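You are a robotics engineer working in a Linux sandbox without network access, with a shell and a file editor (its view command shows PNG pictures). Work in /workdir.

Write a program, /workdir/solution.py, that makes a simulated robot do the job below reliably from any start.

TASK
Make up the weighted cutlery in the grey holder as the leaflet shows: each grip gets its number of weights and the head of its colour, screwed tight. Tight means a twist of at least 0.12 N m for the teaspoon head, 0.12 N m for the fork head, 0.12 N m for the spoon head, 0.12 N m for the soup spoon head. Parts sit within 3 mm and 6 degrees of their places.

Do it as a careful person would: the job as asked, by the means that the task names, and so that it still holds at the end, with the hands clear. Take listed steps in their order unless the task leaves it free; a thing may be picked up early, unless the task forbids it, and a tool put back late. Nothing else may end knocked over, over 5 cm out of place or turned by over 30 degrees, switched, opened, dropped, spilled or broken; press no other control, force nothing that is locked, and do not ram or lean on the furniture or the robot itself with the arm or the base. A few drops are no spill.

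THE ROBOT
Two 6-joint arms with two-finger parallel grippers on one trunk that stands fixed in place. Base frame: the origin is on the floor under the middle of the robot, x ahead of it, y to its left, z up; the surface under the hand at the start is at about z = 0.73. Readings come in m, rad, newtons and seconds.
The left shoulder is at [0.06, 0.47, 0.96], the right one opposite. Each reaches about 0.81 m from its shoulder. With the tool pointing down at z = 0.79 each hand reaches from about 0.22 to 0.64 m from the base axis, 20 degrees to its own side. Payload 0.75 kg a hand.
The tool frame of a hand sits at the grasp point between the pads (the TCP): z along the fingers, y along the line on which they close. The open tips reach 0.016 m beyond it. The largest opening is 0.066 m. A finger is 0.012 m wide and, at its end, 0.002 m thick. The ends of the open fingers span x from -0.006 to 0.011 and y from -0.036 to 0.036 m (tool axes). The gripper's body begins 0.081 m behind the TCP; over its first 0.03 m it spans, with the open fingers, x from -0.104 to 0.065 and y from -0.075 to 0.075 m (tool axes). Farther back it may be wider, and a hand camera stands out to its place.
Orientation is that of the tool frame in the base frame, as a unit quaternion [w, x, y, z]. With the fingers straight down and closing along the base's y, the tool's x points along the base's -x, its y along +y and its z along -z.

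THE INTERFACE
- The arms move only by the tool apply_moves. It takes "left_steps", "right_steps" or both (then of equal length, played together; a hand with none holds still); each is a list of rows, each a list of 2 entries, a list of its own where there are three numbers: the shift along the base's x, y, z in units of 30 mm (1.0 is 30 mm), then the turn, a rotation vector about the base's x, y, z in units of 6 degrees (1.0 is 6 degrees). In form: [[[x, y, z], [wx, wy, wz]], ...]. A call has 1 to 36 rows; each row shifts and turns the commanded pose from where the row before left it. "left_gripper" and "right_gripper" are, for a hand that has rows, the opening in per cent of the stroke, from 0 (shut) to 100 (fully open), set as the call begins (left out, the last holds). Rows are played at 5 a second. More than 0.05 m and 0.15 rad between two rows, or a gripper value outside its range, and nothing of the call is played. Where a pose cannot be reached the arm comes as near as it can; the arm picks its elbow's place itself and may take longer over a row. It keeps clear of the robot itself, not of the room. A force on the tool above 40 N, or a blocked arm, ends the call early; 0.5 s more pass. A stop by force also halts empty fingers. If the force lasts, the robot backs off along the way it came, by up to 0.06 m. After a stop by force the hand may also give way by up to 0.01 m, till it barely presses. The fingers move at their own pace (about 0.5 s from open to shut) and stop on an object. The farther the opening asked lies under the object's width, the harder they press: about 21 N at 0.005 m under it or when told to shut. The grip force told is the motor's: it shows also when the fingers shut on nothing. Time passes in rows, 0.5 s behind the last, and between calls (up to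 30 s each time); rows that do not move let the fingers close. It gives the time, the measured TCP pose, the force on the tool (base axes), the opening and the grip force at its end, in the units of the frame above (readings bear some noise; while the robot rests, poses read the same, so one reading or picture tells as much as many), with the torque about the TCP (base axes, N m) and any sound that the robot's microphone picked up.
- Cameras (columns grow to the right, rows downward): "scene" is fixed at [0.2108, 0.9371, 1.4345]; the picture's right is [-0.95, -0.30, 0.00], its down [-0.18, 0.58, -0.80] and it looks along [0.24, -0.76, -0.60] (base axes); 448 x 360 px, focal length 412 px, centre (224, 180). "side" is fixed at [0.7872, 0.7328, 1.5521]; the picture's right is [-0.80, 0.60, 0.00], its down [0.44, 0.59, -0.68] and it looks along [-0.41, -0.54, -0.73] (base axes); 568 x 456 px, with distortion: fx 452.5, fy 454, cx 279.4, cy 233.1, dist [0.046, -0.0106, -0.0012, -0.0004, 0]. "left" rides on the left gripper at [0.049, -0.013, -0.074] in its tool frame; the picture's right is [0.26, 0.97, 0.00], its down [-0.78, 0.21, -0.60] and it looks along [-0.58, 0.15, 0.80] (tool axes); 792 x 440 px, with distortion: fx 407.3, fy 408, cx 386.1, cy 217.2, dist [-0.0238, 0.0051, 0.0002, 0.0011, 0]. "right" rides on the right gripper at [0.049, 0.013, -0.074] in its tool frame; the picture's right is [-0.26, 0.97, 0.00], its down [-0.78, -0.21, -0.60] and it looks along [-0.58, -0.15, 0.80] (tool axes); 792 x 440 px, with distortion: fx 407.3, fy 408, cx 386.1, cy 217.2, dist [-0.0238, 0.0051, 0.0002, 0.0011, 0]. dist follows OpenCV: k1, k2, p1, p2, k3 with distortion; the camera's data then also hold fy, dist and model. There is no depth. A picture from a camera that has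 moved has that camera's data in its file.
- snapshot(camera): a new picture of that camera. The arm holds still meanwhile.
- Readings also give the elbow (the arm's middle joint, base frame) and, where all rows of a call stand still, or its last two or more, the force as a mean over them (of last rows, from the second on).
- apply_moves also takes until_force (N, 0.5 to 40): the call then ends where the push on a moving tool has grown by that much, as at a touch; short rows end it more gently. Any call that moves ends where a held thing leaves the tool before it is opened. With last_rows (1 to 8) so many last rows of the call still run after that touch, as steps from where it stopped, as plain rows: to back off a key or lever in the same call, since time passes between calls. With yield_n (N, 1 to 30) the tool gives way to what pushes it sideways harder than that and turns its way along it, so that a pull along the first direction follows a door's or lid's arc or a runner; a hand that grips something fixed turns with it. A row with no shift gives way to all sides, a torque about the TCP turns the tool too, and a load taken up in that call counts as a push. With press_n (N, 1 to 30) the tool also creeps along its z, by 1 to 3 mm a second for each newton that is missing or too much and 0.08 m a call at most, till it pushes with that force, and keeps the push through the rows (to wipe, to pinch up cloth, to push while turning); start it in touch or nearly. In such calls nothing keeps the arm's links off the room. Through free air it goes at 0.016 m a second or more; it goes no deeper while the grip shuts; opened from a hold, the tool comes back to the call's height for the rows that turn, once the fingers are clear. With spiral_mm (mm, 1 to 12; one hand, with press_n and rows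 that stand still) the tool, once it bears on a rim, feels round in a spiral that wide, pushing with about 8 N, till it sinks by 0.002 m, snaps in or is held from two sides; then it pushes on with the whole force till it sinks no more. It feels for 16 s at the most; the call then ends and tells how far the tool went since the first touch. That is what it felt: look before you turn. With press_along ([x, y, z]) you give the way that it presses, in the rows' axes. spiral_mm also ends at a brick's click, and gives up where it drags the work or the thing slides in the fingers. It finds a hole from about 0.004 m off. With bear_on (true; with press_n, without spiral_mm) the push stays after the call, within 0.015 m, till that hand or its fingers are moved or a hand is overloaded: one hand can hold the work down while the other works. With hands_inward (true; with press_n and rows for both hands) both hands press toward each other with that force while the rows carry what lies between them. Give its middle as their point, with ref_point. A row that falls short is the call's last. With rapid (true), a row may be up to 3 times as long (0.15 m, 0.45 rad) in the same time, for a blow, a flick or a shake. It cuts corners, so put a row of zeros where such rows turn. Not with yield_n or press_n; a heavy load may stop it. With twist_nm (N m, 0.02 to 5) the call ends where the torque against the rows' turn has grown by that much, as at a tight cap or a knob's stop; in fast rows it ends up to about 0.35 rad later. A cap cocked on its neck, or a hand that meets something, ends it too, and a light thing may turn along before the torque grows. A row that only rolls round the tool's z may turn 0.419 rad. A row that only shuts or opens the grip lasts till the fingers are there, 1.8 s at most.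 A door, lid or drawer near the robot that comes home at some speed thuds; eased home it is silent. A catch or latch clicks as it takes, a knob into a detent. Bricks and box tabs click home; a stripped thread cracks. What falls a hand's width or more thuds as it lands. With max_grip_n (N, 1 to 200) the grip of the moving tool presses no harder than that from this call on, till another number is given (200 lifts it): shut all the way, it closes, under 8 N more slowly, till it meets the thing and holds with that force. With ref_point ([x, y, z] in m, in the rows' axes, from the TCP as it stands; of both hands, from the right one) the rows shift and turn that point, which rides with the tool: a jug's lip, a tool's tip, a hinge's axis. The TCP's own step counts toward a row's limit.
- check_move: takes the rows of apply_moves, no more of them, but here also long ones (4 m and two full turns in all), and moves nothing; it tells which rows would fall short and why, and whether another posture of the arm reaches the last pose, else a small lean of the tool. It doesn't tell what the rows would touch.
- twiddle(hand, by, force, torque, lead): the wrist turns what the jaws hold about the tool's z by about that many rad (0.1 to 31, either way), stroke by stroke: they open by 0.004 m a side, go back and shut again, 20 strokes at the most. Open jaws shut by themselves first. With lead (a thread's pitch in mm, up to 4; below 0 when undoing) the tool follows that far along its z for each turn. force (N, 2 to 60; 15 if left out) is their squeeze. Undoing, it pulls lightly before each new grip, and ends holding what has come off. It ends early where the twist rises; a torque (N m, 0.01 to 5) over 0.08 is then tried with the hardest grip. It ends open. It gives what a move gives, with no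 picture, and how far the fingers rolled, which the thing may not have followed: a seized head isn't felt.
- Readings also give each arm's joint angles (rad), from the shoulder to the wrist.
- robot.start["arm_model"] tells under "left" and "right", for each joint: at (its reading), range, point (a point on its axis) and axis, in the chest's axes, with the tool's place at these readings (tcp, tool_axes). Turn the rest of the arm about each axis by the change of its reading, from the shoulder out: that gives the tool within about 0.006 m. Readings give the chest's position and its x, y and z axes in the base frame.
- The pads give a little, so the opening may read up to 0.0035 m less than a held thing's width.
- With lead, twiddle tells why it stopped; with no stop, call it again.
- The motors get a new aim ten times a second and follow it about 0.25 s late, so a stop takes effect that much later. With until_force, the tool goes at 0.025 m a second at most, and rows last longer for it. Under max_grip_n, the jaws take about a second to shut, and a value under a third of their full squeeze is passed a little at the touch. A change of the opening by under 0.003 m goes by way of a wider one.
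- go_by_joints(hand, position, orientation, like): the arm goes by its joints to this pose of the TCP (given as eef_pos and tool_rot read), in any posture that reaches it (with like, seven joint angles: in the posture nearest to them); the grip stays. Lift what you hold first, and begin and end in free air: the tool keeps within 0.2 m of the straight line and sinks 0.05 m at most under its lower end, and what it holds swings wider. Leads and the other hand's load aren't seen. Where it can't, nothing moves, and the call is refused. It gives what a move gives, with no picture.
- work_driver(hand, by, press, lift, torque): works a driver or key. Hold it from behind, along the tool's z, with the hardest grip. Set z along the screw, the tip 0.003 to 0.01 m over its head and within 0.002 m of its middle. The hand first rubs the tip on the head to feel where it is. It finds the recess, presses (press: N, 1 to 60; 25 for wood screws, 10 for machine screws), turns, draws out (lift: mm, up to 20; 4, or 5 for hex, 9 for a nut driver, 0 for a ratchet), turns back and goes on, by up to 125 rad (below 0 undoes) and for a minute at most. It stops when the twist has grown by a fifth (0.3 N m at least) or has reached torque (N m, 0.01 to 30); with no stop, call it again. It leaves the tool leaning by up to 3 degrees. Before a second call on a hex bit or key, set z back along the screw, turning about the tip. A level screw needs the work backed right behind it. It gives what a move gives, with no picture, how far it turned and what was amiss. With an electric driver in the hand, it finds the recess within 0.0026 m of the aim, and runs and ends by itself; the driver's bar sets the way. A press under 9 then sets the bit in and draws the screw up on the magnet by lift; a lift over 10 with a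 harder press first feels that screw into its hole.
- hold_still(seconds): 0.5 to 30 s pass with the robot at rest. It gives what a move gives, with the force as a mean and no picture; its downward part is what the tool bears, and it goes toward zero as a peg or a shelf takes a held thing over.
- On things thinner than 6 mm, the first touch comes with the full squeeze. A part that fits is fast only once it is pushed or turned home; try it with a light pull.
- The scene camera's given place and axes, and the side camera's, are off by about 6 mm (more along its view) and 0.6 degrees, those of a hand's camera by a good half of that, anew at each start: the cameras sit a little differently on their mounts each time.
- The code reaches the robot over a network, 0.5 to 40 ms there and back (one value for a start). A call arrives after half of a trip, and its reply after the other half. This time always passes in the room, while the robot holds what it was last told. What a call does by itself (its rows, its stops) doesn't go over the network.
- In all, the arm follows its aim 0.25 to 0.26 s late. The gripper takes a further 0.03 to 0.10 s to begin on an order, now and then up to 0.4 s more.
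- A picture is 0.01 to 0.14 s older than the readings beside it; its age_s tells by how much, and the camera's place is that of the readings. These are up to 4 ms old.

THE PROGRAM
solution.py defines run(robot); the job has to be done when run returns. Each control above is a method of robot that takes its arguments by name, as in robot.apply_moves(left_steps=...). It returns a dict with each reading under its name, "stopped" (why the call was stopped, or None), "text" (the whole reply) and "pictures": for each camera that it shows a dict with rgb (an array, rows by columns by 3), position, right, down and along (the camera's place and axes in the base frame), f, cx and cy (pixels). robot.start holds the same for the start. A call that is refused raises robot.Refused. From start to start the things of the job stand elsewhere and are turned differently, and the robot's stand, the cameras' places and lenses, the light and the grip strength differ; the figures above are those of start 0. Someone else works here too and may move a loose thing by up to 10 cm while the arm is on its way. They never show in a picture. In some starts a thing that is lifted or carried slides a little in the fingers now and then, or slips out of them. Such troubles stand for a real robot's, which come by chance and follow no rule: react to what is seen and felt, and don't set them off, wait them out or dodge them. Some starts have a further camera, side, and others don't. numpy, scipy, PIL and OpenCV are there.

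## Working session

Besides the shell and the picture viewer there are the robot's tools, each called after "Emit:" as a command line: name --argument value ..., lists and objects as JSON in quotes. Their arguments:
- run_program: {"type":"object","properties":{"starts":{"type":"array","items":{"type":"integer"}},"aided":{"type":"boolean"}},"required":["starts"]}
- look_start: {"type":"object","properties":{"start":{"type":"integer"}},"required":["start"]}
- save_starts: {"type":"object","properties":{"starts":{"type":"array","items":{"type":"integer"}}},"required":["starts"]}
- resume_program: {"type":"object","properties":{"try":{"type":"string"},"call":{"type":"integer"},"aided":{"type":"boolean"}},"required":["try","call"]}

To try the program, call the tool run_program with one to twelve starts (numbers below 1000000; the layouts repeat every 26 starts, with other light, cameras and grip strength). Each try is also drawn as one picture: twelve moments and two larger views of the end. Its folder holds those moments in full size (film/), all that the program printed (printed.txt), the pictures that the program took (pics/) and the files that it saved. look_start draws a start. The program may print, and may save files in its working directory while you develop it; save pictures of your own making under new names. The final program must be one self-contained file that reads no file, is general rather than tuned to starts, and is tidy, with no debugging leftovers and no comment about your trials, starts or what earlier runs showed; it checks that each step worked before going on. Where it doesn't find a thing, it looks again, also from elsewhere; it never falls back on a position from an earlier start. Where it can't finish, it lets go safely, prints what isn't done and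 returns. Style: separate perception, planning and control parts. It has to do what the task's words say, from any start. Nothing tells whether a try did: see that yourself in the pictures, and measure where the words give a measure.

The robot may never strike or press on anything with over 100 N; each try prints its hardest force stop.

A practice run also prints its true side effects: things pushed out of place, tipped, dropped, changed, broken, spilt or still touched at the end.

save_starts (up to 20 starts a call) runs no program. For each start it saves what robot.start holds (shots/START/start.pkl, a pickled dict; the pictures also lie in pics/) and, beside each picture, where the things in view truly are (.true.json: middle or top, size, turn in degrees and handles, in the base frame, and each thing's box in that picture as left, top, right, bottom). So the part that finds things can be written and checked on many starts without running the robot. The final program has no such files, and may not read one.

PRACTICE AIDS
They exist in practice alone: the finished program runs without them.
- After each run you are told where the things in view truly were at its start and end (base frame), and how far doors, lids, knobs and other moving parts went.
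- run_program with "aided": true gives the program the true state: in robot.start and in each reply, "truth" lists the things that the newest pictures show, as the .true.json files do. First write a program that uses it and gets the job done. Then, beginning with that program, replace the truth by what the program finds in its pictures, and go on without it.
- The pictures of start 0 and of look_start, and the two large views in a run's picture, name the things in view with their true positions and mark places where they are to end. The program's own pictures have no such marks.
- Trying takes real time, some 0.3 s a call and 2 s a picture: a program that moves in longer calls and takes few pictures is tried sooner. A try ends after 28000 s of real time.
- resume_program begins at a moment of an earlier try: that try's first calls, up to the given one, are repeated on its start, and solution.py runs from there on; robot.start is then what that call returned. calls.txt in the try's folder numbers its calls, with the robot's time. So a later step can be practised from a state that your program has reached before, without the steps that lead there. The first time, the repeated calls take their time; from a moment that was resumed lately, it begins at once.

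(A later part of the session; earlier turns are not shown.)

```bash
cd /workdir && cat src/f_control.py src/g_job.py
```

```text
# ======================================================================================
# Control
# ======================================================================================

class Setback(Exception):
    """A step did not go as planned; near tells where things may have changed."""

    def __init__(self, reason, near=None):
        super().__init__(reason)
        self.near = near


class Hand:
    """Moves one arm along paths of joint readings, and keeps track of what it holds.

    Each joint sags under its load and trails its command by a band of friction, so the command leads
    by both. The elbow sticks and jumps, so the last millimetres are left to the wrist and shoulder.
    """

    ROW_SHIFT, ROW_TURN, ROW_LIMITS = 0.03, 6 * DEG, (0.145, 0.048)
    BAND = np.array([3.0, 2.1, 3.1, 3.0, 2.5, 3.0]) * 1e-3
    BAND_PER_LOAD = np.array([0, 1.8, 1.3, 0, 0, 0]) * 1e-3
    SAG_PER_LOAD = np.array([0, 2.9, 2.7, 0, 0, 0]) * 1e-3

    def __init__(self, robot, arm):
        self.robot, self.arm, self.name = robot, arm, arm.hand
        self.reading = robot.start
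        self.aim, self.way = self.joints, np.zeros(6)
        self.command = self.command_for(self.aim, self.way)
        self.load = self.held = None
        self.views = deque()

    @property
    def joints(self):
        """The joint angles that give the pose as it is read, which is finer than their own reading."""
        fine = self.arm.backward(pose_read(self.reading, self.name))
        coarse = joints_read(self.reading, self.name)
        return fine if np.abs(fine - coarse).max() < 0.05 else coarse

    @property
    def tool(self):
        return self.arm.true_pose(self.joints)

    @property
    def width(self):
        return self.reading[self.name + "_grip_width"]

    def grips(self, thing):
        return abs(self.width + 1 * MM - 2 * HALF_WIDTH[thing.kind]) < 2.5 * MM

    def command_for(self, joints, way):
        """The pose to command for a posture that each joint reaches going its way: -1, 0 or 1."""
        loads = np.zeros_like(joints)
        loads[..., [1, 2, 4]] = self.arm.loads(joints)
        return self.arm.forward(joints + way * (self.BAND + self.BAND_PER_LOAD * np.abs(loads))
                                - self.SAG_PER_LOAD * loads)

    def send(self, poses, opening=None, **options):
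        """Plays commanded poses as rows; says whether they all ran."""
        if opening is not None:
            options[self.name + "_gripper"] = float(np.clip(100 * opening / OPEN, 0, 100))
        twists = difference(poses, np.r_[self.command[None], poses[:-1]])
        pieces = (np.linalg.norm(twists.reshape(-1, 2, 3), axis=2) // self.ROW_LIMITS).max(1).astype(int) + 1
        rows = [[(twist[3:] / self.ROW_SHIFT).tolist(), (twist[:3] / self.ROW_TURN).tolist()]
                for twist in np.repeat(twists / pieces[:, None], pieces, 0)]
        self.command = poses[-1]
        for first in range(0, len(rows), 36):
            self.reading = self.robot.apply_moves(**{self.name + "_steps": rows[first:first + 36]}, **options)
            if self.reading["stopped"] or "out of reach" in self.reading["text"]:
                self.aim, self.command = self.joints, pose_read(self.reading, self.name)
                note("STOP", self.reading["stopped"] or "out of reach")
                return False
        return True

    def play(self, aims, rest, **options):
        """Aims at postures row by row, then rests for some rows; says whether they all ran."""
        ways = []
        for aim in aims:
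            self.way = np.where(np.abs(aim - self.aim) > 0.0005, np.sign(aim - self.aim), self.way)
            self.aim = aim
            ways.append(self.way)
        poses = self.command_for(aims, np.array(ways))
        return self.send(np.r_[poses, poses[[-1] * rest]], **options)

    def follow(self, path, pace=1.0, rest=0, **options):
        """Goes along a path that begins where the arm is; at pace 1 a row is 40 mm or 7.5 degrees."""
        self.aim = self.joints
        path = np.r_[self.aim[None], path[1:]]
        tools = self.arm.forward(path)
        steps = np.linalg.norm(difference(tools[1:], tools[:-1]).reshape(-1, 2, 3), axis=2)
        run = np.r_[0, np.cumsum((steps / [7.5 * DEG, 0.04]).max(1))] / pace + 1e-9
        count = int(np.ceil(run[-1])) + 2 * (run[-1] > 1.5)
        speeds = np.minimum(np.minimum(np.arange(count), np.arange(count)[::-1]) + 1, 3)
        at = run[-1] * np.cumsum(speeds) / speeds.sum()
        return self.play(np.transpose([np.interp(at, run, angles) for angles in path.T]), rest, **options)

    def trace(self, tools, pace, rest=3, **options):
        """Goes through true poses of the tool; says whether it got to the end."""
        path = self.arm.joints_for(tools)
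        if not np.isfinite(path[1:]).all():
            raise Setback("a pose is out of reach")
        return self.follow(path, pace, rest, **options)

    def straight(self, tool, pace=0.5, rest=3):
        if not self.trace(line(self.tool, tool, 0.005), pace, rest):
            raise Setback("the hand was stopped", self.tool[:3, 3])

    def adjust(self, change, rows=1):
        """Moves some joints on by a little and leaves the others' commands as they are."""
        if not self.play(self.aim + np.outer(np.linspace(0, 1, rows + 1)[1:], change), 3):
            raise Setback("the hand was stopped", self.tool[:3, 3])

    def levers(self, tip):
        """Where a point of the tool is, and how it moves with each joint."""
        points, axes, _ = self.arm.chain(self.joints)
        place = carried(self.tool, tip)
        return place, np.cross(axes, place - points).T

    def line_up(self, tip, target, tolerance, tries=5):
        """Bends the wrist until the shoulder alone would lower a point of the tool onto a target.

        Gives by how much it would still miss.
        """
        for attempt in range(tries + 1):
            place, levers = self.levers(tip)
            error = target - place
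            miss = np.linalg.norm(error - levers[:, 1] * error[2] / levers[2, 1])
            used = [1, 3 if np.sin(self.joints[4]) > 0.4 else 0, 4]
            change = np.zeros(6)
            change[used] = np.linalg.lstsq(levers[:, used], error, rcond=0.03)[0]
            change[1] = 0.0
            change = np.where(np.abs(change) < 0.0015, 0.0, np.clip(0.85 * change, -0.04, 0.04))
            if miss < tolerance or attempt == tries or not change.any():
                return miss
            self.adjust(change)

    def dip(self, tip, level, press=0.0, tries=3):
        """Lowers a point of the tool to a level by the shoulder alone; gives by how much it stays above."""
        for attempt in range(tries + 1):
            place, levers = self.levers(tip)
            short = place[2] - level
            if short < 1.2 * MM or attempt == tries:
                return short
            self.adjust(np.eye(6)[1] * (short + press) / -levers[2, 1], 2)

    def home_in(self, tool, tolerance):
        """Brings the pads from nearby onto a pose."""
        pads = np.array([PAD_X, 0, 8 * MM])
        target = carried(tool, pads)
        self.line_up(pads, target, tolerance, 2)
        self.dip(pads, target[2], tries=2)

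    def shut(self):
        self.send(np.array([self.command] * 4), 0.0)

    def open(self, opening):
        self.send(np.array([self.command] * 3), opening)
        self.load = self.held = None

    def look(self):
        picture = self.robot.snapshot(camera=self.name)
        self.reading = {**self.reading, **picture}
        self.views.append(View(self.arm, self.reading, picture["pictures"][self.name]))
        if len(self.views) > 10:
            self.views.popleft().drop_picture()
        return self.views[-1]
# ======================================================================================
# The job: moving about and looking
# ======================================================================================

class Workshop:
    """The two hands, and what they know of the table."""

    def __init__(self, robot):
        self.arms = [Arm(name, robot.start) for name in HANDS]
        self.hands = {arm: Hand(robot, arm) for arm in self.arms}
        self.world = World({arm.hand: arm for arm in self.arms})
        self.lookouts = {arm: Lookout(arm) for arm in self.arms}
        self.samples = {arm: View(arm, robot.start, robot.start["pictures"][arm.hand]) for arm in self.arms}

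    @property
    def room(self):
        return Room.of(self.world)

    def travel(self, hand, goal, opening=None):
        """Goes to a posture by a clear way; the fingers narrow before it and widen at its end."""
        width = hand.width if opening is None else opening
        figure = Figure(width, hand.load, hand.held) if hand.load else bare_hand(round(width, 3))
        legs = route(hand.arm, self.room, figure, hand.joints, goal) if np.isfinite(goal).all() else None
        if legs is None:
            raise Setback("there is no clear way")
        for leg in legs:
            last = leg is legs[-1]
            if not hand.follow(leg, 0.8 if hand.load else 1.0, 2 * last,
                               opening=opening if last or width < hand.width else None):
                raise Setback("the arm was stopped on its way", hand.tool[:3, 3])

    def park(self, hand):
        if np.abs(hand.joints - parking(hand.arm)).max() > 0.2:
            self.travel(hand, parking(hand.arm))

    def take(self, arm):
        """Parks the other hand and gives that of this arm."""
        for hand in self.hands.values():
            if hand.arm is not arm:
                self.park(hand)
        return self.hands[arm]

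    def look_over(self, arm, points, count, fading=0.35):
        """Pictures from above that together show the points best."""
        hand, need, views = self.take(arm), np.ones(len(points)), []
        for _ in range(count):
            posture, shown = self.lookouts[arm].choose(self.room, self.samples[arm], points, need)
            need *= fading ** shown
            self.travel(hand, posture, OPEN)
            views.append(hand.look())
        return views

    def half_table(self, arm):
        table = grid(*[np.arange(low + 0.05, high - 0.05, 0.03) for low, high in TABLE_AREA.T], [TABLE_Z])
        return table[table[:, 1] * np.sign(arm.shoulder[1]) > -0.12]

    def survey(self):
        """Calibrates both arms and their cameras, and finds the things."""
        world, views = self.world, []
        for arm in self.arms:
            views += self.look_over(arm, self.half_table(arm), 6)
            fit_mount(arm, views[-6:])
        world.place_cameras(views)
        world.calibrate(views)
        for arm in self.arms[::-1]:
            points = surface(world.holder)[::12] if world.holder else self.half_table(arm)
            views += self.look_over(arm, points, 2, 1.0)
        if not world.calibrate(views):
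            raise Setback("the holder is not to be seen")
        world.leaflet = find_leaflet(views)
        world.take_stock(views)

    def take_in(self, views):
        seen, _ = self.world.update(views)
        for grip in self.world.loose("grip"):
            if not grip.end_known:
                self.world.find_bore(grip, views)
        return seen

    def look_around(self, spot, radius=0.12):
        """Looks at a part of the table anew; gives the known things that were seen."""
        points = grid(*[np.linspace(-radius, radius, 7) + middle for middle in spot[:2]], [TABLE_Z])
        arm = min(self.arms, key=lambda arm: np.linalg.norm(arm.shoulder - spot))
        return self.take_in(self.look_over(arm, points, 3, 0.6))

    def look_everywhere(self):
        self.take_in([view for arm in self.arms for view in self.look_over(arm, self.half_table(arm), 5)])


# ======================================================================================
# The job: handling a part
# ======================================================================================

TWIST = 0.2


class Handler(Workshop):
    """The steps of taking a part and putting it somewhere. Each checks itself and raises a Setback."""

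    def pick_up(self, pick):
        """Takes a part and lifts it a little; gives the hand."""
        thing, world = pick.thing, self.world
        hand, planned = self.take(pick.arm), inverse(thing.pose) @ pick.tool
        self.travel(hand, pick.arm.joints_for(backed(pick.tool)), opening_for(thing))
        view = hand.look()
        found = world.measure(view, thing)
        if found is None:
            world.replace(thing, None)
            raise Setback(f"the {thing} is not where it was", thing.middle)
        _, new = world.update([view])
        if found is not thing or new:
            raise Setback(f"things have shifted by the {thing}")
        tool = view.local(thing.pose) @ planned
        hand.straight(shifted(tool, EZ * 3 * MM))
        note("arrive", difference(hand.tool, tool) * U)
        hand.home_in(tool, 1.3 * MM)
        held = inverse(hand.tool) @ tool @ pick.held
        held[1, 3] = 0.0
        hand.shut()
        note("pick", thing, difference(hand.tool, tool) * U, "width", hand.width)
        if not hand.grips(thing):
            hand.open(opening_for(thing))
            hand.straight(backed(hand.tool))
            raise Setback(f"the {thing} was not gripped", thing.middle)
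        world.replace(thing, None)
        hand.load, hand.held = thing, held
        hand.straight(shifted(hand.tool, EZ * LIFT), rest=2)
        self.check_hold(hand)
        return hand

    def check_hold(self, hand):
        """Looks how the part sits in the fingers; gives the view."""
        if not hand.grips(hand.load):
            raise Setback(f"the {hand.load} has slipped", hand.tool[:3, 3])
        view = hand.look()
        seen = self.world.held_pose(view, hand.load, hand.held)
        note("held", None if seen is None else difference(seen, hand.held) * U)
        hand.held = hand.held if seen is None else seen
        return view

    def aim(self, hand, place):
        """Brings the held part over its place and looks; gives the pose that the part is to have."""
        thing, world = hand.load, self.world
        for _ in range(3):
            tools, scores = place.choices(hand.arm, self.room, thing, hand.held)
            if not np.isfinite(scores.max()):
                raise Setback(f"the {thing} can't be brought to its place as it is held")
            goal, before = tools[scores.argmax()], hand.held
            self.travel(hand, hand.arm.joints_for(shifted(goal, EZ * place.hover)))
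            view = self.check_hold(hand)
            carried_part = [Thing(thing.kind, thing.colour, hand.tool @ hand.held)]
            world.update([view], carried_part)
            target = place.pose
            if place.anchor and place.anchor.kind == "grip":
                seen = world.present_pose(view, place.anchor, freedom(1.2, 2, 1, 0.3), carried_part)
                note("anchor", None if seen is None else difference(seen @ place.offset, target) * U, view.jitter * U)
                target = target if seen is None else shifted(target, difference(seen @ place.offset, target)[3:])
            if np.linalg.norm(difference(hand.held, before) * [0.1, 0.1, 0.1, 1, 1, 1]) < 7 * MM:
                spin = heading((inverse(place.pose) @ goal @ before)[:3, 0])
                return view.local(target @ pose(about(EZ, spin)))
        raise Setback(f"the {thing} keeps sliding in the fingers")

    def lower(self, hand, target, depth):
        """Lines the held part up just over an opening and lowers it; says whether it went all the way."""
        goal, foot = target @ inverse(hand.held), hand.held[:3, 3]
        mouth, inside = target[:3, 3] + EZ * depth, min(depth, 8 * MM)
        hand.straight(shifted(goal, EZ * (depth + 7 * MM)))
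        note("arrive", difference(hand.tool, goal) * U)
        miss = hand.line_up(foot, mouth, 0.7 * MM if depth else 3 * MM)
        short = hand.dip(foot, mouth[2] - inside, 1 * MM)
        note("in", miss / MM, short / MM, (carried(hand.tool, foot) - mouth) / MM, difference(hand.tool, goal)[:3] / DEG, hand.reading[hand.name + "_force"])
        if depth > inside and short < 3.5 * MM:
            hand.straight(goal, pace=0.25)
            short = hand.dip(foot, target[2, 3], 1 * MM)
            note("down", difference(hand.tool, goal) * U, hand.reading[hand.name + "_force"])
        if short > 3.5 * MM and depth:
            hand.straight(shifted(hand.tool, EZ * (mouth[2] + 8 * MM - carried(hand.tool, foot)[2])))
            return False
        return True

    def put_down(self, hand, place):
        """Leaves the held part at a place and backs away; gives the pose at which it was left."""
        thing = hand.load
        for _ in range(3):
            if self.lower(hand, self.aim(hand, place), place.depth):
                break
        else:
            raise Setback(f"the {thing} does not go in")
        if not hand.grips(thing):
            raise Setback(f"the {thing} has slipped", hand.tool[:3, 3])
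        left_at = hand.tool @ hand.held
        if place.turn:
            pressed = shifted(hand.tool, -EZ * 4 * MM)
            hand.trace(arc(pressed, left_at[:3, 3], -place.turn), 0.5)
        hand.open(opening_for(thing))
        note("open", hand.reading["text"].split("heard")[1:])
        hand.straight(backed(hand.tool, 30 * MM), rest=2)
        return left_at

    def confirm(self, hand, thing):
        """Makes sure that a part that has been let go is where it should be."""
        world = self.world
        world.things.append(thing)
        seen = thing in world.update([hand.look()])[0] or thing in self.look_around(thing.middle, 0.05)
        off = difference(thing.pose, thing.guess)
        note("confirm", thing, seen, off * U)
        if not seen or thing.seated and (np.linalg.norm(off[:2]) > 5 * DEG or np.linalg.norm(off[3:]) > 5 * MM):
            world.replace(thing, None)
            raise Setback(f"the {thing} is not where it was left", thing.middle)

    def set_aside(self, hand, place):
        thing = hand.load
        left_at = self.put_down(hand, place)
        upright = pose(about(EZ, heading(left_at[:3, 0])), [*left_at[:2, 3], TABLE_Z])
        self.confirm(hand, Thing(thing.kind, thing.colour, upright))

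    def free_hands(self):
        """Sets down what a hand still holds, and opens a hand that has lost its part."""
        for hand in self.hands.values():
            thing = hand.load
            if thing and hand.width > 5 * MM:
                for place in free_places(self.room, thing.kind):
                    if np.isfinite(place.choices(hand.arm, self.room, thing, hand.held)[1].max()):
                        return self.set_aside(hand, place)
                raise Setback(f"there is no place for the {thing}")
            if thing:
                hand.open(opening_for(thing))

    def recover(self, setback):
        """After a setback: frees the hands and looks at the places where things may have changed."""
        spots = []
        for _ in range(4):
            note("SETBACK", setback, setback.near)
            spots += [] if setback.near is None else [setback.near]
            try:
                self.free_hands()
                while spots:
                    self.look_around(spots.pop())
                return
            except Setback as further:
                setback = further
        raise setback

    def turn_home(self, hand, strokes, head, gap):
        """Turns a head stroke by stroke from the gap that it has; says whether it came up tight."""
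        def tool(azimuth):
            return shifted(head @ tool_on_part(strokes.grasp, azimuth), -EZ * min(sunk, gap))

        sunk, stops, span = 0.0, 0, strokes.first - strokes.last
        middle = azimuth = (strokes.first + strokes.last) / 2
        hand.straight(tool(middle), rest=0)
        while stops < 2 and sunk < gap + 1.5 * THREAD_PITCH:
            hand.trace(shifted(tool(np.linspace(azimuth, strokes.first, 30)), EZ * 2 * MM), 1.0, 2)
            hand.home_in(tool(strokes.first), 2.5 * MM)
            hand.shut()
            before = hand.tool
            note("  shut", hand.width, difference(hand.tool, tool(strokes.first)) * U)
            if abs(hand.width + 1 * MM - 2 * COLLAR_RADIUS) > 3 * MM:
                hand.open(SCREW_OPENING)
                azimuth = strokes.first
                break
            done = hand.trace(tool(np.linspace(strokes.first, strokes.last, 30)), 0.8, 1, twist_nm=TWIST)
            turn = -difference(hand.tool, before)[2]
            r = hand.reading
            note("  stroke", round(turn / DEG), "of", round(span / DEG), "sunk", sunk / MM, difference(hand.tool, tool(strokes.first - turn)) * U, r[hand.name + "_force"], r[hand.name + "_torque"], r["text"].split("heard")[1:])
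            stops = 0 if done else stops + 1 if turn < 35 * DEG else 1
            sunk += THREAD_PITCH * turn / (2 * np.pi)
            azimuth = strokes.first - turn
            hand.open(SCREW_OPENING)
        hand.trace(tool(np.linspace(azimuth, middle, 30)), 1.0, 0)
        hand.straight(backed(tool(middle)), rest=2)
        return stops == 2

    def screw(self, grip, head):
        """Screws a head that stands on its grip home and tight; gives its new record."""
        world, tight = self.world, False
        strokes = plan_strokes(self.arms, self.room.without(head), grip)
        if strokes is None:
            raise Setback(f"there is no room to turn the {head}")
        note("strokes", strokes.arm.hand, strokes.grasp.lean / DEG, strokes.first / DEG, strokes.last / DEG)
        hand = self.take(strokes.arm)
        entry = backed(head_on(grip, THREAD_LENGTH).pose @ tool_on_part(strokes.grasp, (strokes.first + strokes.last) / 2))
        self.travel(hand, hand.arm.joints_for(entry), SCREW_OPENING)
        for _ in range(4):
            view = hand.look()
            world.replace(head, None)
            world.update([view], [head])
            head, gap = world.head_gap(view, grip)
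            world.things.append(head)
            note("gap", None if gap is None else gap / MM, tight)
            if gap is None:
                raise Setback(f"the {head} can't be made out")
            if tight and gap < 1.2 * MM:
                return head
            tight = self.turn_home(hand, strokes, view.local(head.pose), max(gap, 0.0))
        raise Setback(f"the {head} does not come up tight")
```

```bash
cd /workdir && cat src/h_run.py tools/dev.py tools/off.py tools/plansim.py tools/build.py tools/ed.py
```

```text
# ======================================================================================
# The job: its steps in the leaflet's order
# ======================================================================================

class Job(Handler):
    """Grips, then weights, then heads; each step is tried again after a setback."""

    def __init__(self, robot):
        super().__init__(robot)
        self.grips = {}
        self.weights = dict.fromkeys(RECIPE, 0)
        self.heads = {}
        self.tight = set()
        self.given_up = 0

    def missing(self):
        """How many of the parts that are still needed are not known, or not well enough."""
        known = [t for t in self.world.things if t.kind in ("grip", "head") and t.end_known]
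        needed = sum(RECIPE.values()) - sum(self.weights.values())
        return 2 * len(RECIPE) - len(known) + max(needed - len(self.world.loose("weight")), 0)

    def complete_stock(self):
        """Looks for parts that have gone out of sight, before the hands work among them."""
        for _ in range(3):
            if self.missing() <= self.given_up:
                break
            note("MISSING", self.missing(), [str(t) for t in self.world.things if t.kind != "weight"], len(self.world.loose("weight")))
            unclear = [grip for grip in self.world.loose("grip") if not grip.end_known]
            if unclear:
                self.look_around(unclear[0].middle)
            else:
                self.look_everywhere()
        self.given_up = self.missing()

    def persist(self, step, *arguments):
        """Repeats a step until it says that it is done."""
        failures = 0
        for _ in range(16):
            try:
                self.complete_stock()
                if step(*arguments):
                    return
            except Setback as setback:
                failures += 1
                if failures > 8:
                    raise
                self.recover(setback)
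        raise Setback("a step does not come to an end")

    def bring(self, things, place, name):
        """Makes one move towards getting a part to a place; gives the hand if it has been left there."""
        things = [thing for thing in things if thing.end_known]
        if not things:
            self.given_up = 0
            raise Setback(f"the {name} is not to be found")
        move = plan_move(self.arms, self.room, things, place)
        if move is None:
            raise Setback(f"there is no way to bring the {name}", things[0].middle)
        pick, target = move
        note("PLAN", pick.thing, pick.thing.pose[:2, 3], pick.arm.hand, "lean", round(np.arccos(-pick.tool[2, 2]) / DEG), "direct" if target is place else target.pose[:2, 3])
        hand = self.pick_up(pick)
        if target is not place:
            self.set_aside(hand, target)
            return None
        self.put_down(hand, place)
        return hand

    def clear_the_way(self):
        move = plan_clearing(self.arms, self.world)
        if move:
            note("CLEAR", move[0].thing, move[0].thing.pose[:2, 3], move[0].arm.hand, "lean", round(np.arccos(-move[0].tool[2, 2]) / DEG), move[1].pose[:2, 3])
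            self.set_aside(self.pick_up(move[0]), move[1])
        return move is None

    def seat_grip(self, colour):
        place = Place.socket(self.world.holder, colour)
        hand = self.bring(self.world.loose("grip", colour), place, f"{colour} grip")
        if hand:
            grip = Thing("grip", colour, place.pose, freedom(1.5, 3, 1, 0.5))
            grip.seated = True
            self.confirm(hand, grip)
            self.grips[colour] = grip
        return colour in self.grips

    def add_weight(self, colour):
        weights = sorted(self.world.loose("weight"), key=lambda weight: -weight.pose[1, 3])
        if self.bring(weights, Place.bore(self.grips[colour], "weight"), f"weight for the {colour} grip"):
            self.weights[colour] += 1
            return True
        return False

    def fit_head(self, grip):
        colour = grip.colour
        if colour not in self.heads:
            hand = self.bring(self.world.loose("head", colour), Place.bore(grip, "head"), f"{colour} head")
            if hand is None:
                return False
            head = head_on(grip, THREAD_LENGTH)
            self.confirm(hand, head)
            self.heads[colour] = head
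            checkpoint(self, "on_" + colour)
        self.screw(grip, next(t for t in self.world.things if t.kind == "head" and t.colour == colour))
        self.tight.add(colour)
        return True

    def work(self):
        if self.world.holder is None:
            self.survey()
            checkpoint(self, "survey")
        if not self.grips:
            self.persist(self.clear_the_way)
        for colour in RECIPE:
            if colour not in self.grips:
                self.persist(self.seat_grip, colour)
                checkpoint(self, "grip_" + colour)
        for colour, count in RECIPE.items():
            while self.weights[colour] < count:
                self.persist(self.add_weight, colour)
                checkpoint(self, f"weight_{colour}{self.weights[colour]}")
        room = self.room.without(*self.world.loose("head"))
        for grip in head_order(self.arms, room, [grip for grip in self.grips.values() if grip.colour not in self.tight]):
            self.persist(self.fit_head, grip)
            checkpoint(self, "head_" + grip.colour)

    def withdraw(self):
        """Lets go of anything held and takes both hands clear."""
        self.free_hands()
        for hand in self.hands.values():
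            self.park(hand)

    def left_undone(self):
        return ([f"the {colour} grip is not seated" for colour in RECIPE if colour not in self.grips]
                + [f"the {colour} grip has {self.weights[colour]} of {count} weights"
                   for colour, count in RECIPE.items() if self.weights[colour] != count]
                + [f"the {colour} head is not screwed tight" for colour in RECIPE if colour not in self.tight])


def finish(job, robot):
    for stage in (job.work, job.withdraw):
        try:
            stage()
        except (Setback, robot.Refused) as reason:
            print("Stopped:", reason)
    undone = job.left_undone()
    print("Not done: " + "; ".join(undone) if undone else "Done.")
# ---- development only ----
import pickle, time, traceback
np.set_printoptions(precision=2, suppress=True, linewidth=200)
LOG = []
class Rec:
    def __init__(s, robot):
        s._r = robot; s.start = robot.start; s.Refused = robot.Refused; s._log('start', {}, robot.start)
    def _log(s, name, kw, r):
        d = {k: v for k, v in r.items() if k != 'pictures'}
        d['pictures'] = {c: {**p, 'rgb': cv2.imencode('.png', p['rgb'])[1] if name == 'start' else None} for c, p in r.get('pictures', {}).items()}
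        d['call'] = name; d['kw'] = kw; LOG.append(d)
    def __getattr__(s, name):
        f = getattr(s._r, name)
        def call(**kw):
            r = f(**kw); s._log(name, kw, r); return r
        return call
def dump(**kw):
    pickle.dump(LOG, open('log.pkl', 'wb')); pickle.dump(kw, open('extra.pkl', 'wb'))
def state(w):
    return dict(things=[(t.kind, t.colour, t.pose, t.seated) for t in w.things], leaflet=w.leaflet, errors={h: a.errors for h, a in w.arms.items()})
U = np.r_[[1 / DEG] * 3, [1000] * 3]
NOTES = []
def note(*a):
    NOTES.append(f'[{len(LOG) - 1}] ' + ' '.join(f'{x:.4g}' if isinstance(x, float) else str(x) for x in a))
    open('notes.txt', 'a').write(NOTES[-1] + '\n')
import copy, os
def save(w, name, **extra):
    """checkpoint for resume_program"""
    robots = {n: h.robot for n, h in w.hands.items()}
    class P(pickle.Pickler):
        def reducer_override(s, o):
            if isinstance(o, View):
                return (_bare, (), {k: v for k, v in o.__dict__.items() if k not in ('rgb', 'tints')})
            return NotImplemented
        def persistent_id(s, o):
            if isinstance(o, Rec): return 'robot'
            if isinstance(o, Shape): return ('shape',) + next(k for k in _KEYS if make_shape(*k) is o)
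            if (isinstance(o, type) or callable(o)) and getattr(o, '__name__', None) in globals() and globals()[o.__name__] is o and getattr(o, '__module__', '') == __name__: return ('g', o.__name__)
            return None
    for h in w.hands.values(): h.reading = {k: v for k, v in h.reading.items() if k != 'pictures'}
    P(open(f'ck_{name}.pkl', 'wb')).dump((w, extra)); note('CHECKPOINT', name)
def _bare(): return View.__new__(View)
_KEYS = [(k, c) for k in ('grip', 'head') for c in RECIPE] + [('weight', 'brass'), ('rack', 'wood'), ('holder', 'grey')]
def restore(path, robot):
    class Q(pickle.Unpickler):
        def persistent_load(s, p): return robot if p == 'robot' else make_shape(*p[1:]) if p[0] == 'shape' else globals()[p[1]]
    return Q(open(path, 'rb')).load()
def checkpoint(job, name):
    save(job, name); dump(**state(job.world))
import sys,os,time; sys.path.insert(0,'/workdir/tools'); sys.path.insert(0,'/workdir/tmp')
os.system('python3 /workdir/tools/build.py >/dev/null')
from lib import *
import sol as S
from sol import *
np.set_printoptions(precision=2,suppress=True,linewidth=200)
def baviews():
    V,X=pickle.load(open('/workdir/tmp/ba_004_start22.pkl','rb'))
    st=load(22); arms={h:Arm(h,st) for h in HANDS}; out=[]
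    for v in V:
        w=View(arms[v['h']],v['d'],v['p']); w.true=pose(v['Rt'],v['tt']); w.nobs=v['nobs']; out.append(w)
    return arms,out,V[0]['d']['truth']
def draw(view,cam,items,sc=1,im=None):
    im=cv2.resize(view.rgb,None,fx=sc,fy=sc,interpolation=cv2.INTER_CUBIC) if im is None else im
    for shape,P in items:
        _,px,n,_=outline(view,shape,inverse(cam)@P)
        for a in px: 
            x,y=((a+.5)*sc-.5).round().astype(int); im[max(y-1,0):y+1,max(x-1,0):x+1]=(255,0,255)
    return im
def crop(view,cam,P,shape,half=60,sc=4,items=None):
    c=view.project(carried(inverse(cam)@P,shape.middle)); im=draw(view,cam,items or [(shape,P)],sc)
    im=np.pad(im,((half*sc,)*2,(half*sc,)*2,(0,0))); x,y=(np.clip(c,0,view.size-1)*sc).astype(int)
    return im[y:y+2*half*sc,x:x+2*half*sc]
def fing(view): return (view.finger_solids(),np.full(4,DARK))
def compare(w,T,verbose=False):
    out=[]; used=set()
    for t in T:
        k=t['name'].split()[-1]; c=np.array(t['centre'])
        if k not in('grip','weight','head'): continue
        def cen(x): return carried(x.pose,EZ*{'grip':GRIP_LENGTH,'weight':WEIGHT_LENGTH,'head':t['size'][2]}[k]/2)
        L=[x for x in w.things if x.kind==k]
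        x=min(L,key=lambda x:np.linalg.norm(cen(x)-c)) if L else None
        if x is None or np.linalg.norm(cen(x)-c)>.02: out.append(f'MISSING {t["name"]} {c}'); continue
        d=(cen(x)-c)*1000; y=wrapped(heading(x.pose[:3,0])/DEG-t['yaw'],90) if k=='grip' else 0
        if verbose or np.abs(d).max()>1.5 or abs(y)>3: out.append(f'{x} {d.round(1)} yaw {y:.0f}')
    n={k:len([x for x in w.things if x.kind==k]) for k in('grip','weight','head','rack','holder')}
    return f'{list(n.values())} lying {[str(x) for x in w.things if not x.upright]} '+'; '.join(out)
def loadrun(run):
    d=f'/workdir/runs/{run}'; L=pickle.load(open(d+'/log.pkl','rb')); last={}
    files=iter(sorted((f for f in glob.glob(d+'/pics/*.png') if not os.path.basename(f).startswith('000')),key=lambda f:int(os.path.basename(f).split('_')[0])))
    for i,l in enumerate(L):
        for c,p in l['pictures'].items():
            if p['rgb'] is not None: p['rgb']=cv2.imdecode(p['rgb'],1)
            else: p['file']=next(files,None)
        last={**last,**l}; L[i]=last
    return L,pickle.load(open(d+'/extra.pkl','rb'))
def pic(l):
    (c,p),=l['pictures'].items()
    if p['rgb'] is None: p['rgb']=np.array(Image.open(p['file']).convert('RGB'))
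    return c,p
def runviews(run,n=None):
    L,X=loadrun(run); arms={h:Arm(h,L[0]) for h in HANDS}; V=[]
    for i,l in enumerate(L):
        if l['call']=='snapshot' and (n is None or len(V)<n):
            c,p=pic(l); v=View(arms[c],l,p); v.call=i; V.append(v)
    return L,X,arms,V
def devload():
    exec(open('/workdir/tools/dev.py').read(), S.__dict__); S.note=lambda *a: print(*a)
def ck(run,name):
    if not hasattr(S,'restore'): devload()
    return S.restore(f'/workdir/runs/{run}/ck_{name}.pkl',None)
def surveyed(run,n=16):
    L,X,arms,V=runviews(run,n); w=World(arms); w.leaflet=X['leaflet']
    cams,err=pickle.load(open(f'/workdir/tmp/cams_{run}.pkl','rb'))
    for h in HANDS: arms[h].errors=err[h]
    for v,c in zip(V,cams): v.camera=c
    return L,X,w,V
from off import *
devload()
def surveys():
    out={}
    for d in sorted(glob.glob('/workdir/runs/*/ck_survey.pkl')):
        r=d.split('/')[-2]
        if int(r[:3])>=12: out.setdefault(int(r.split('start')[1])%26,r)
    return dict(sorted(out.items()))
def topview(w,size=560,extra=()):
    im=np.full((size,size,3),235,np.uint8); k=size/1.2
    px=lambda p:(np.c_[(0.68-p[:,1])*k,(1.0-p[:,0])*k]).astype(np.int32)
    col={'yellow':(230,200,0),'green':(0,150,0),'blue':(0,0,220),'red':(220,0,0),'brass':(150,100,0),'wood':(200,160,120),'grey':(110,110,110)}
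    if w.leaflet is not None: cv2.polylines(im,[px(w.leaflet[[0,1,3,2]])],True,(0,0,0))
    for t in sorted(w.things,key=lambda t:t.kind not in('holder','rack')):
        for c in bulk(t.kind,t.colour): cv2.fillConvexPoly(im,cv2.convexHull(px(carried(t.pose,c))),col[t.colour])
    for a in w.arms.values(): cv2.circle(im,tuple(px(a.shoulder[None])[0].tolist()),4,(0,0,0),-1); cv2.circle(im,tuple(px(a.shoulder[None])[0].tolist()),int(.595*k),(150,150,150))
    return im[int(.12*k):int(.85*k)]
def simulate(w,verbose=True,check_routes=True):
    log=[]; arms=list(w.arms.values()); at={a:parking(a) for a in arms}; t0=time.time(); worst=[0]
    def timed(f):
        t=time.time(); r=f(); worst[0]=max(worst[0],time.time()-t); return r
    def go(a,q,fig):
        for b in arms:
            if b is not a and np.abs(at[b]-parking(b)).max()>.2: go(b,parking(b),bare_hand(0.04))
        if check_routes and route(a,Room.of(w),fig,at[a],q) is None: log.append('NOROUTE')
        at[a]=q
    def do(move,final=None):
        pick,place=move; t=pick.thing; a=pick.arm
        go(a,a.joints_for(backed(pick.tool)),bare_hand(opening_for(t))); w.replace(t,None)
        at[a]=a.joints_for(shifted(pick.tool,EZ*LIFT))
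        tools,sc=place.choices(a,Room.of(w),t,pick.held); g=tools[sc.argmax()]
        go(a,a.joints_for(shifted(g,EZ*place.hover)),Figure(2*HALF_WIDTH[t.kind],t,pick.held))
        at[a]=a.joints_for(backed(g,.03))
        tag=f'{t.colour[0] if t.kind!="weight" else ""}{t.kind[0].upper()}{a.hand[0]}{np.arccos(-(pick.held[2,2]))/DEG:.0f}'
        if place.anchor is None:
            w.things.append(Thing(t.kind,t.colour,place.pose)); log.append(f'[{tag}>{place.pose[0,3]:.2f},{place.pose[1,3]:.2f}]'); return None
        log.append(tag); return t
    def fail(why): return False,' '.join(log)+' FAIL '+why+' t=%.0f'%(time.time()-t0)
    for n in range(17):
        m=Mover(w); walled=timed(m.walled_in); first=[t for t in walled if t.kind=='grip'][:1]
        rest=[t for t in walled if t not in first]
        move=timed(lambda:m.clearing(rest))
        if not move:
            if rest: log.append('STUCK:'+','.join(f'{t}{t.pose[:2,3]}' for t in rest))
            break
        do(move)
    else: return fail('clear loop')
    grips={}
    for n in range(20):
        if len(grips)==4: break
        due=[t for t in first if t in w.things] or sorted(w.loose('grip'),key=lambda t:list(RECIPE).index(t.colour))
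        move=timed(lambda:Mover(w).towards([(t,Place.socket(w.holder,t.colour)) for t in due]))
        if not move: return fail('grips')
        t=do(move)
        if t: g=Thing('grip',t.colour,move[1].pose); g.seated=True; w.things.append(g); grips[t.colour]=g
    else: return fail('grip loop')
    for c,k in RECIPE.items():
        for n in range(14):
            if k==0: break
            move=timed(lambda:Mover(w).towards([(t,Place.bore(grips[c],'weight')) for t in sorted(w.loose('weight'),key=lambda t:-t.pose[1,3])]))
            if not move: return fail('weights '+c+str([t.pose[:2,3] for t in w.loose('weight')]))
            if do(move): k-=1
        else: return fail('weight loop')
    for g in timed(lambda:head_order(arms,Room.of(w).without(*w.loose('head')),list(grips.values()))):
        for n in range(8):
            move=timed(lambda:Mover(w).towards([(t,Place.bore(g,'head')) for t in w.loose('head',g.colour)]))
            if not move: return fail('head '+g.colour)
            if do(move): break
        else: return fail('head loop')
        s=plan_strokes(arms,Room.of(w),g); w.things.append(head_on(g))
        if not s: return fail('strokes '+g.colour)
        log.append(f'({s.arm.hand[0]}{(s.first-s.last)/DEG:.0f})')
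        go(s.arm,s.arm.joints_for(backed(head_on(g,THREAD_LENGTH).pose@tool_on_part(s.grasp,(s.first+s.last)/2))),bare_hand(SCREW_OPENING))
    return True,' '.join(log)+' t=%.0f/%.0f'%(time.time()-t0,worst[0])
def one(item):
    s,r=item; w=ck(r,'survey')[0].world
    try: ok,txt=simulate(w)
    except Exception: import traceback; txt=traceback.format_exc()
    print(s,txt,flush=True)
if __name__=='__main__':
    import multiprocessing as mp
    R=surveys(); sel=[int(a) for a in sys.argv[1:]] or list(R)
    with mp.Pool(2) as p: p.map(one,[(s,R[s]) for s in sel],1)
import sys,glob
parts=sorted(glob.glob('/workdir/src/[a-z]_*.py'))
src='\n\n'.join(open(p).read().rstrip('\n')+'\n' for p in parts)
open('/workdir/tmp/sol.py','w').write(src)
if len(sys.argv)>1:
    extra=''.join('\n\n'+open(p).read() for p in sys.argv[1:] if p!='final')
    open('/workdir/solution.py','w').write(src+extra)
print(len(src.splitlines()),'lines')
def sub(p, *pairs):
    p='/workdir/src/'+p; s=open(p).read()
    for a,b in zip(pairs[::2],pairs[1::2]):
        assert a in s,(p,a)
        s=s.replace(a,b)
    open(p,'w').write(s)
def between(p,a,b,new):
    p='/workdir/src/'+p; s=open(p).read(); i=s.index(a); j=s.index(b,i) if b else len(s); open(p,'w').write(s[:i]+new+s[j:])
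```

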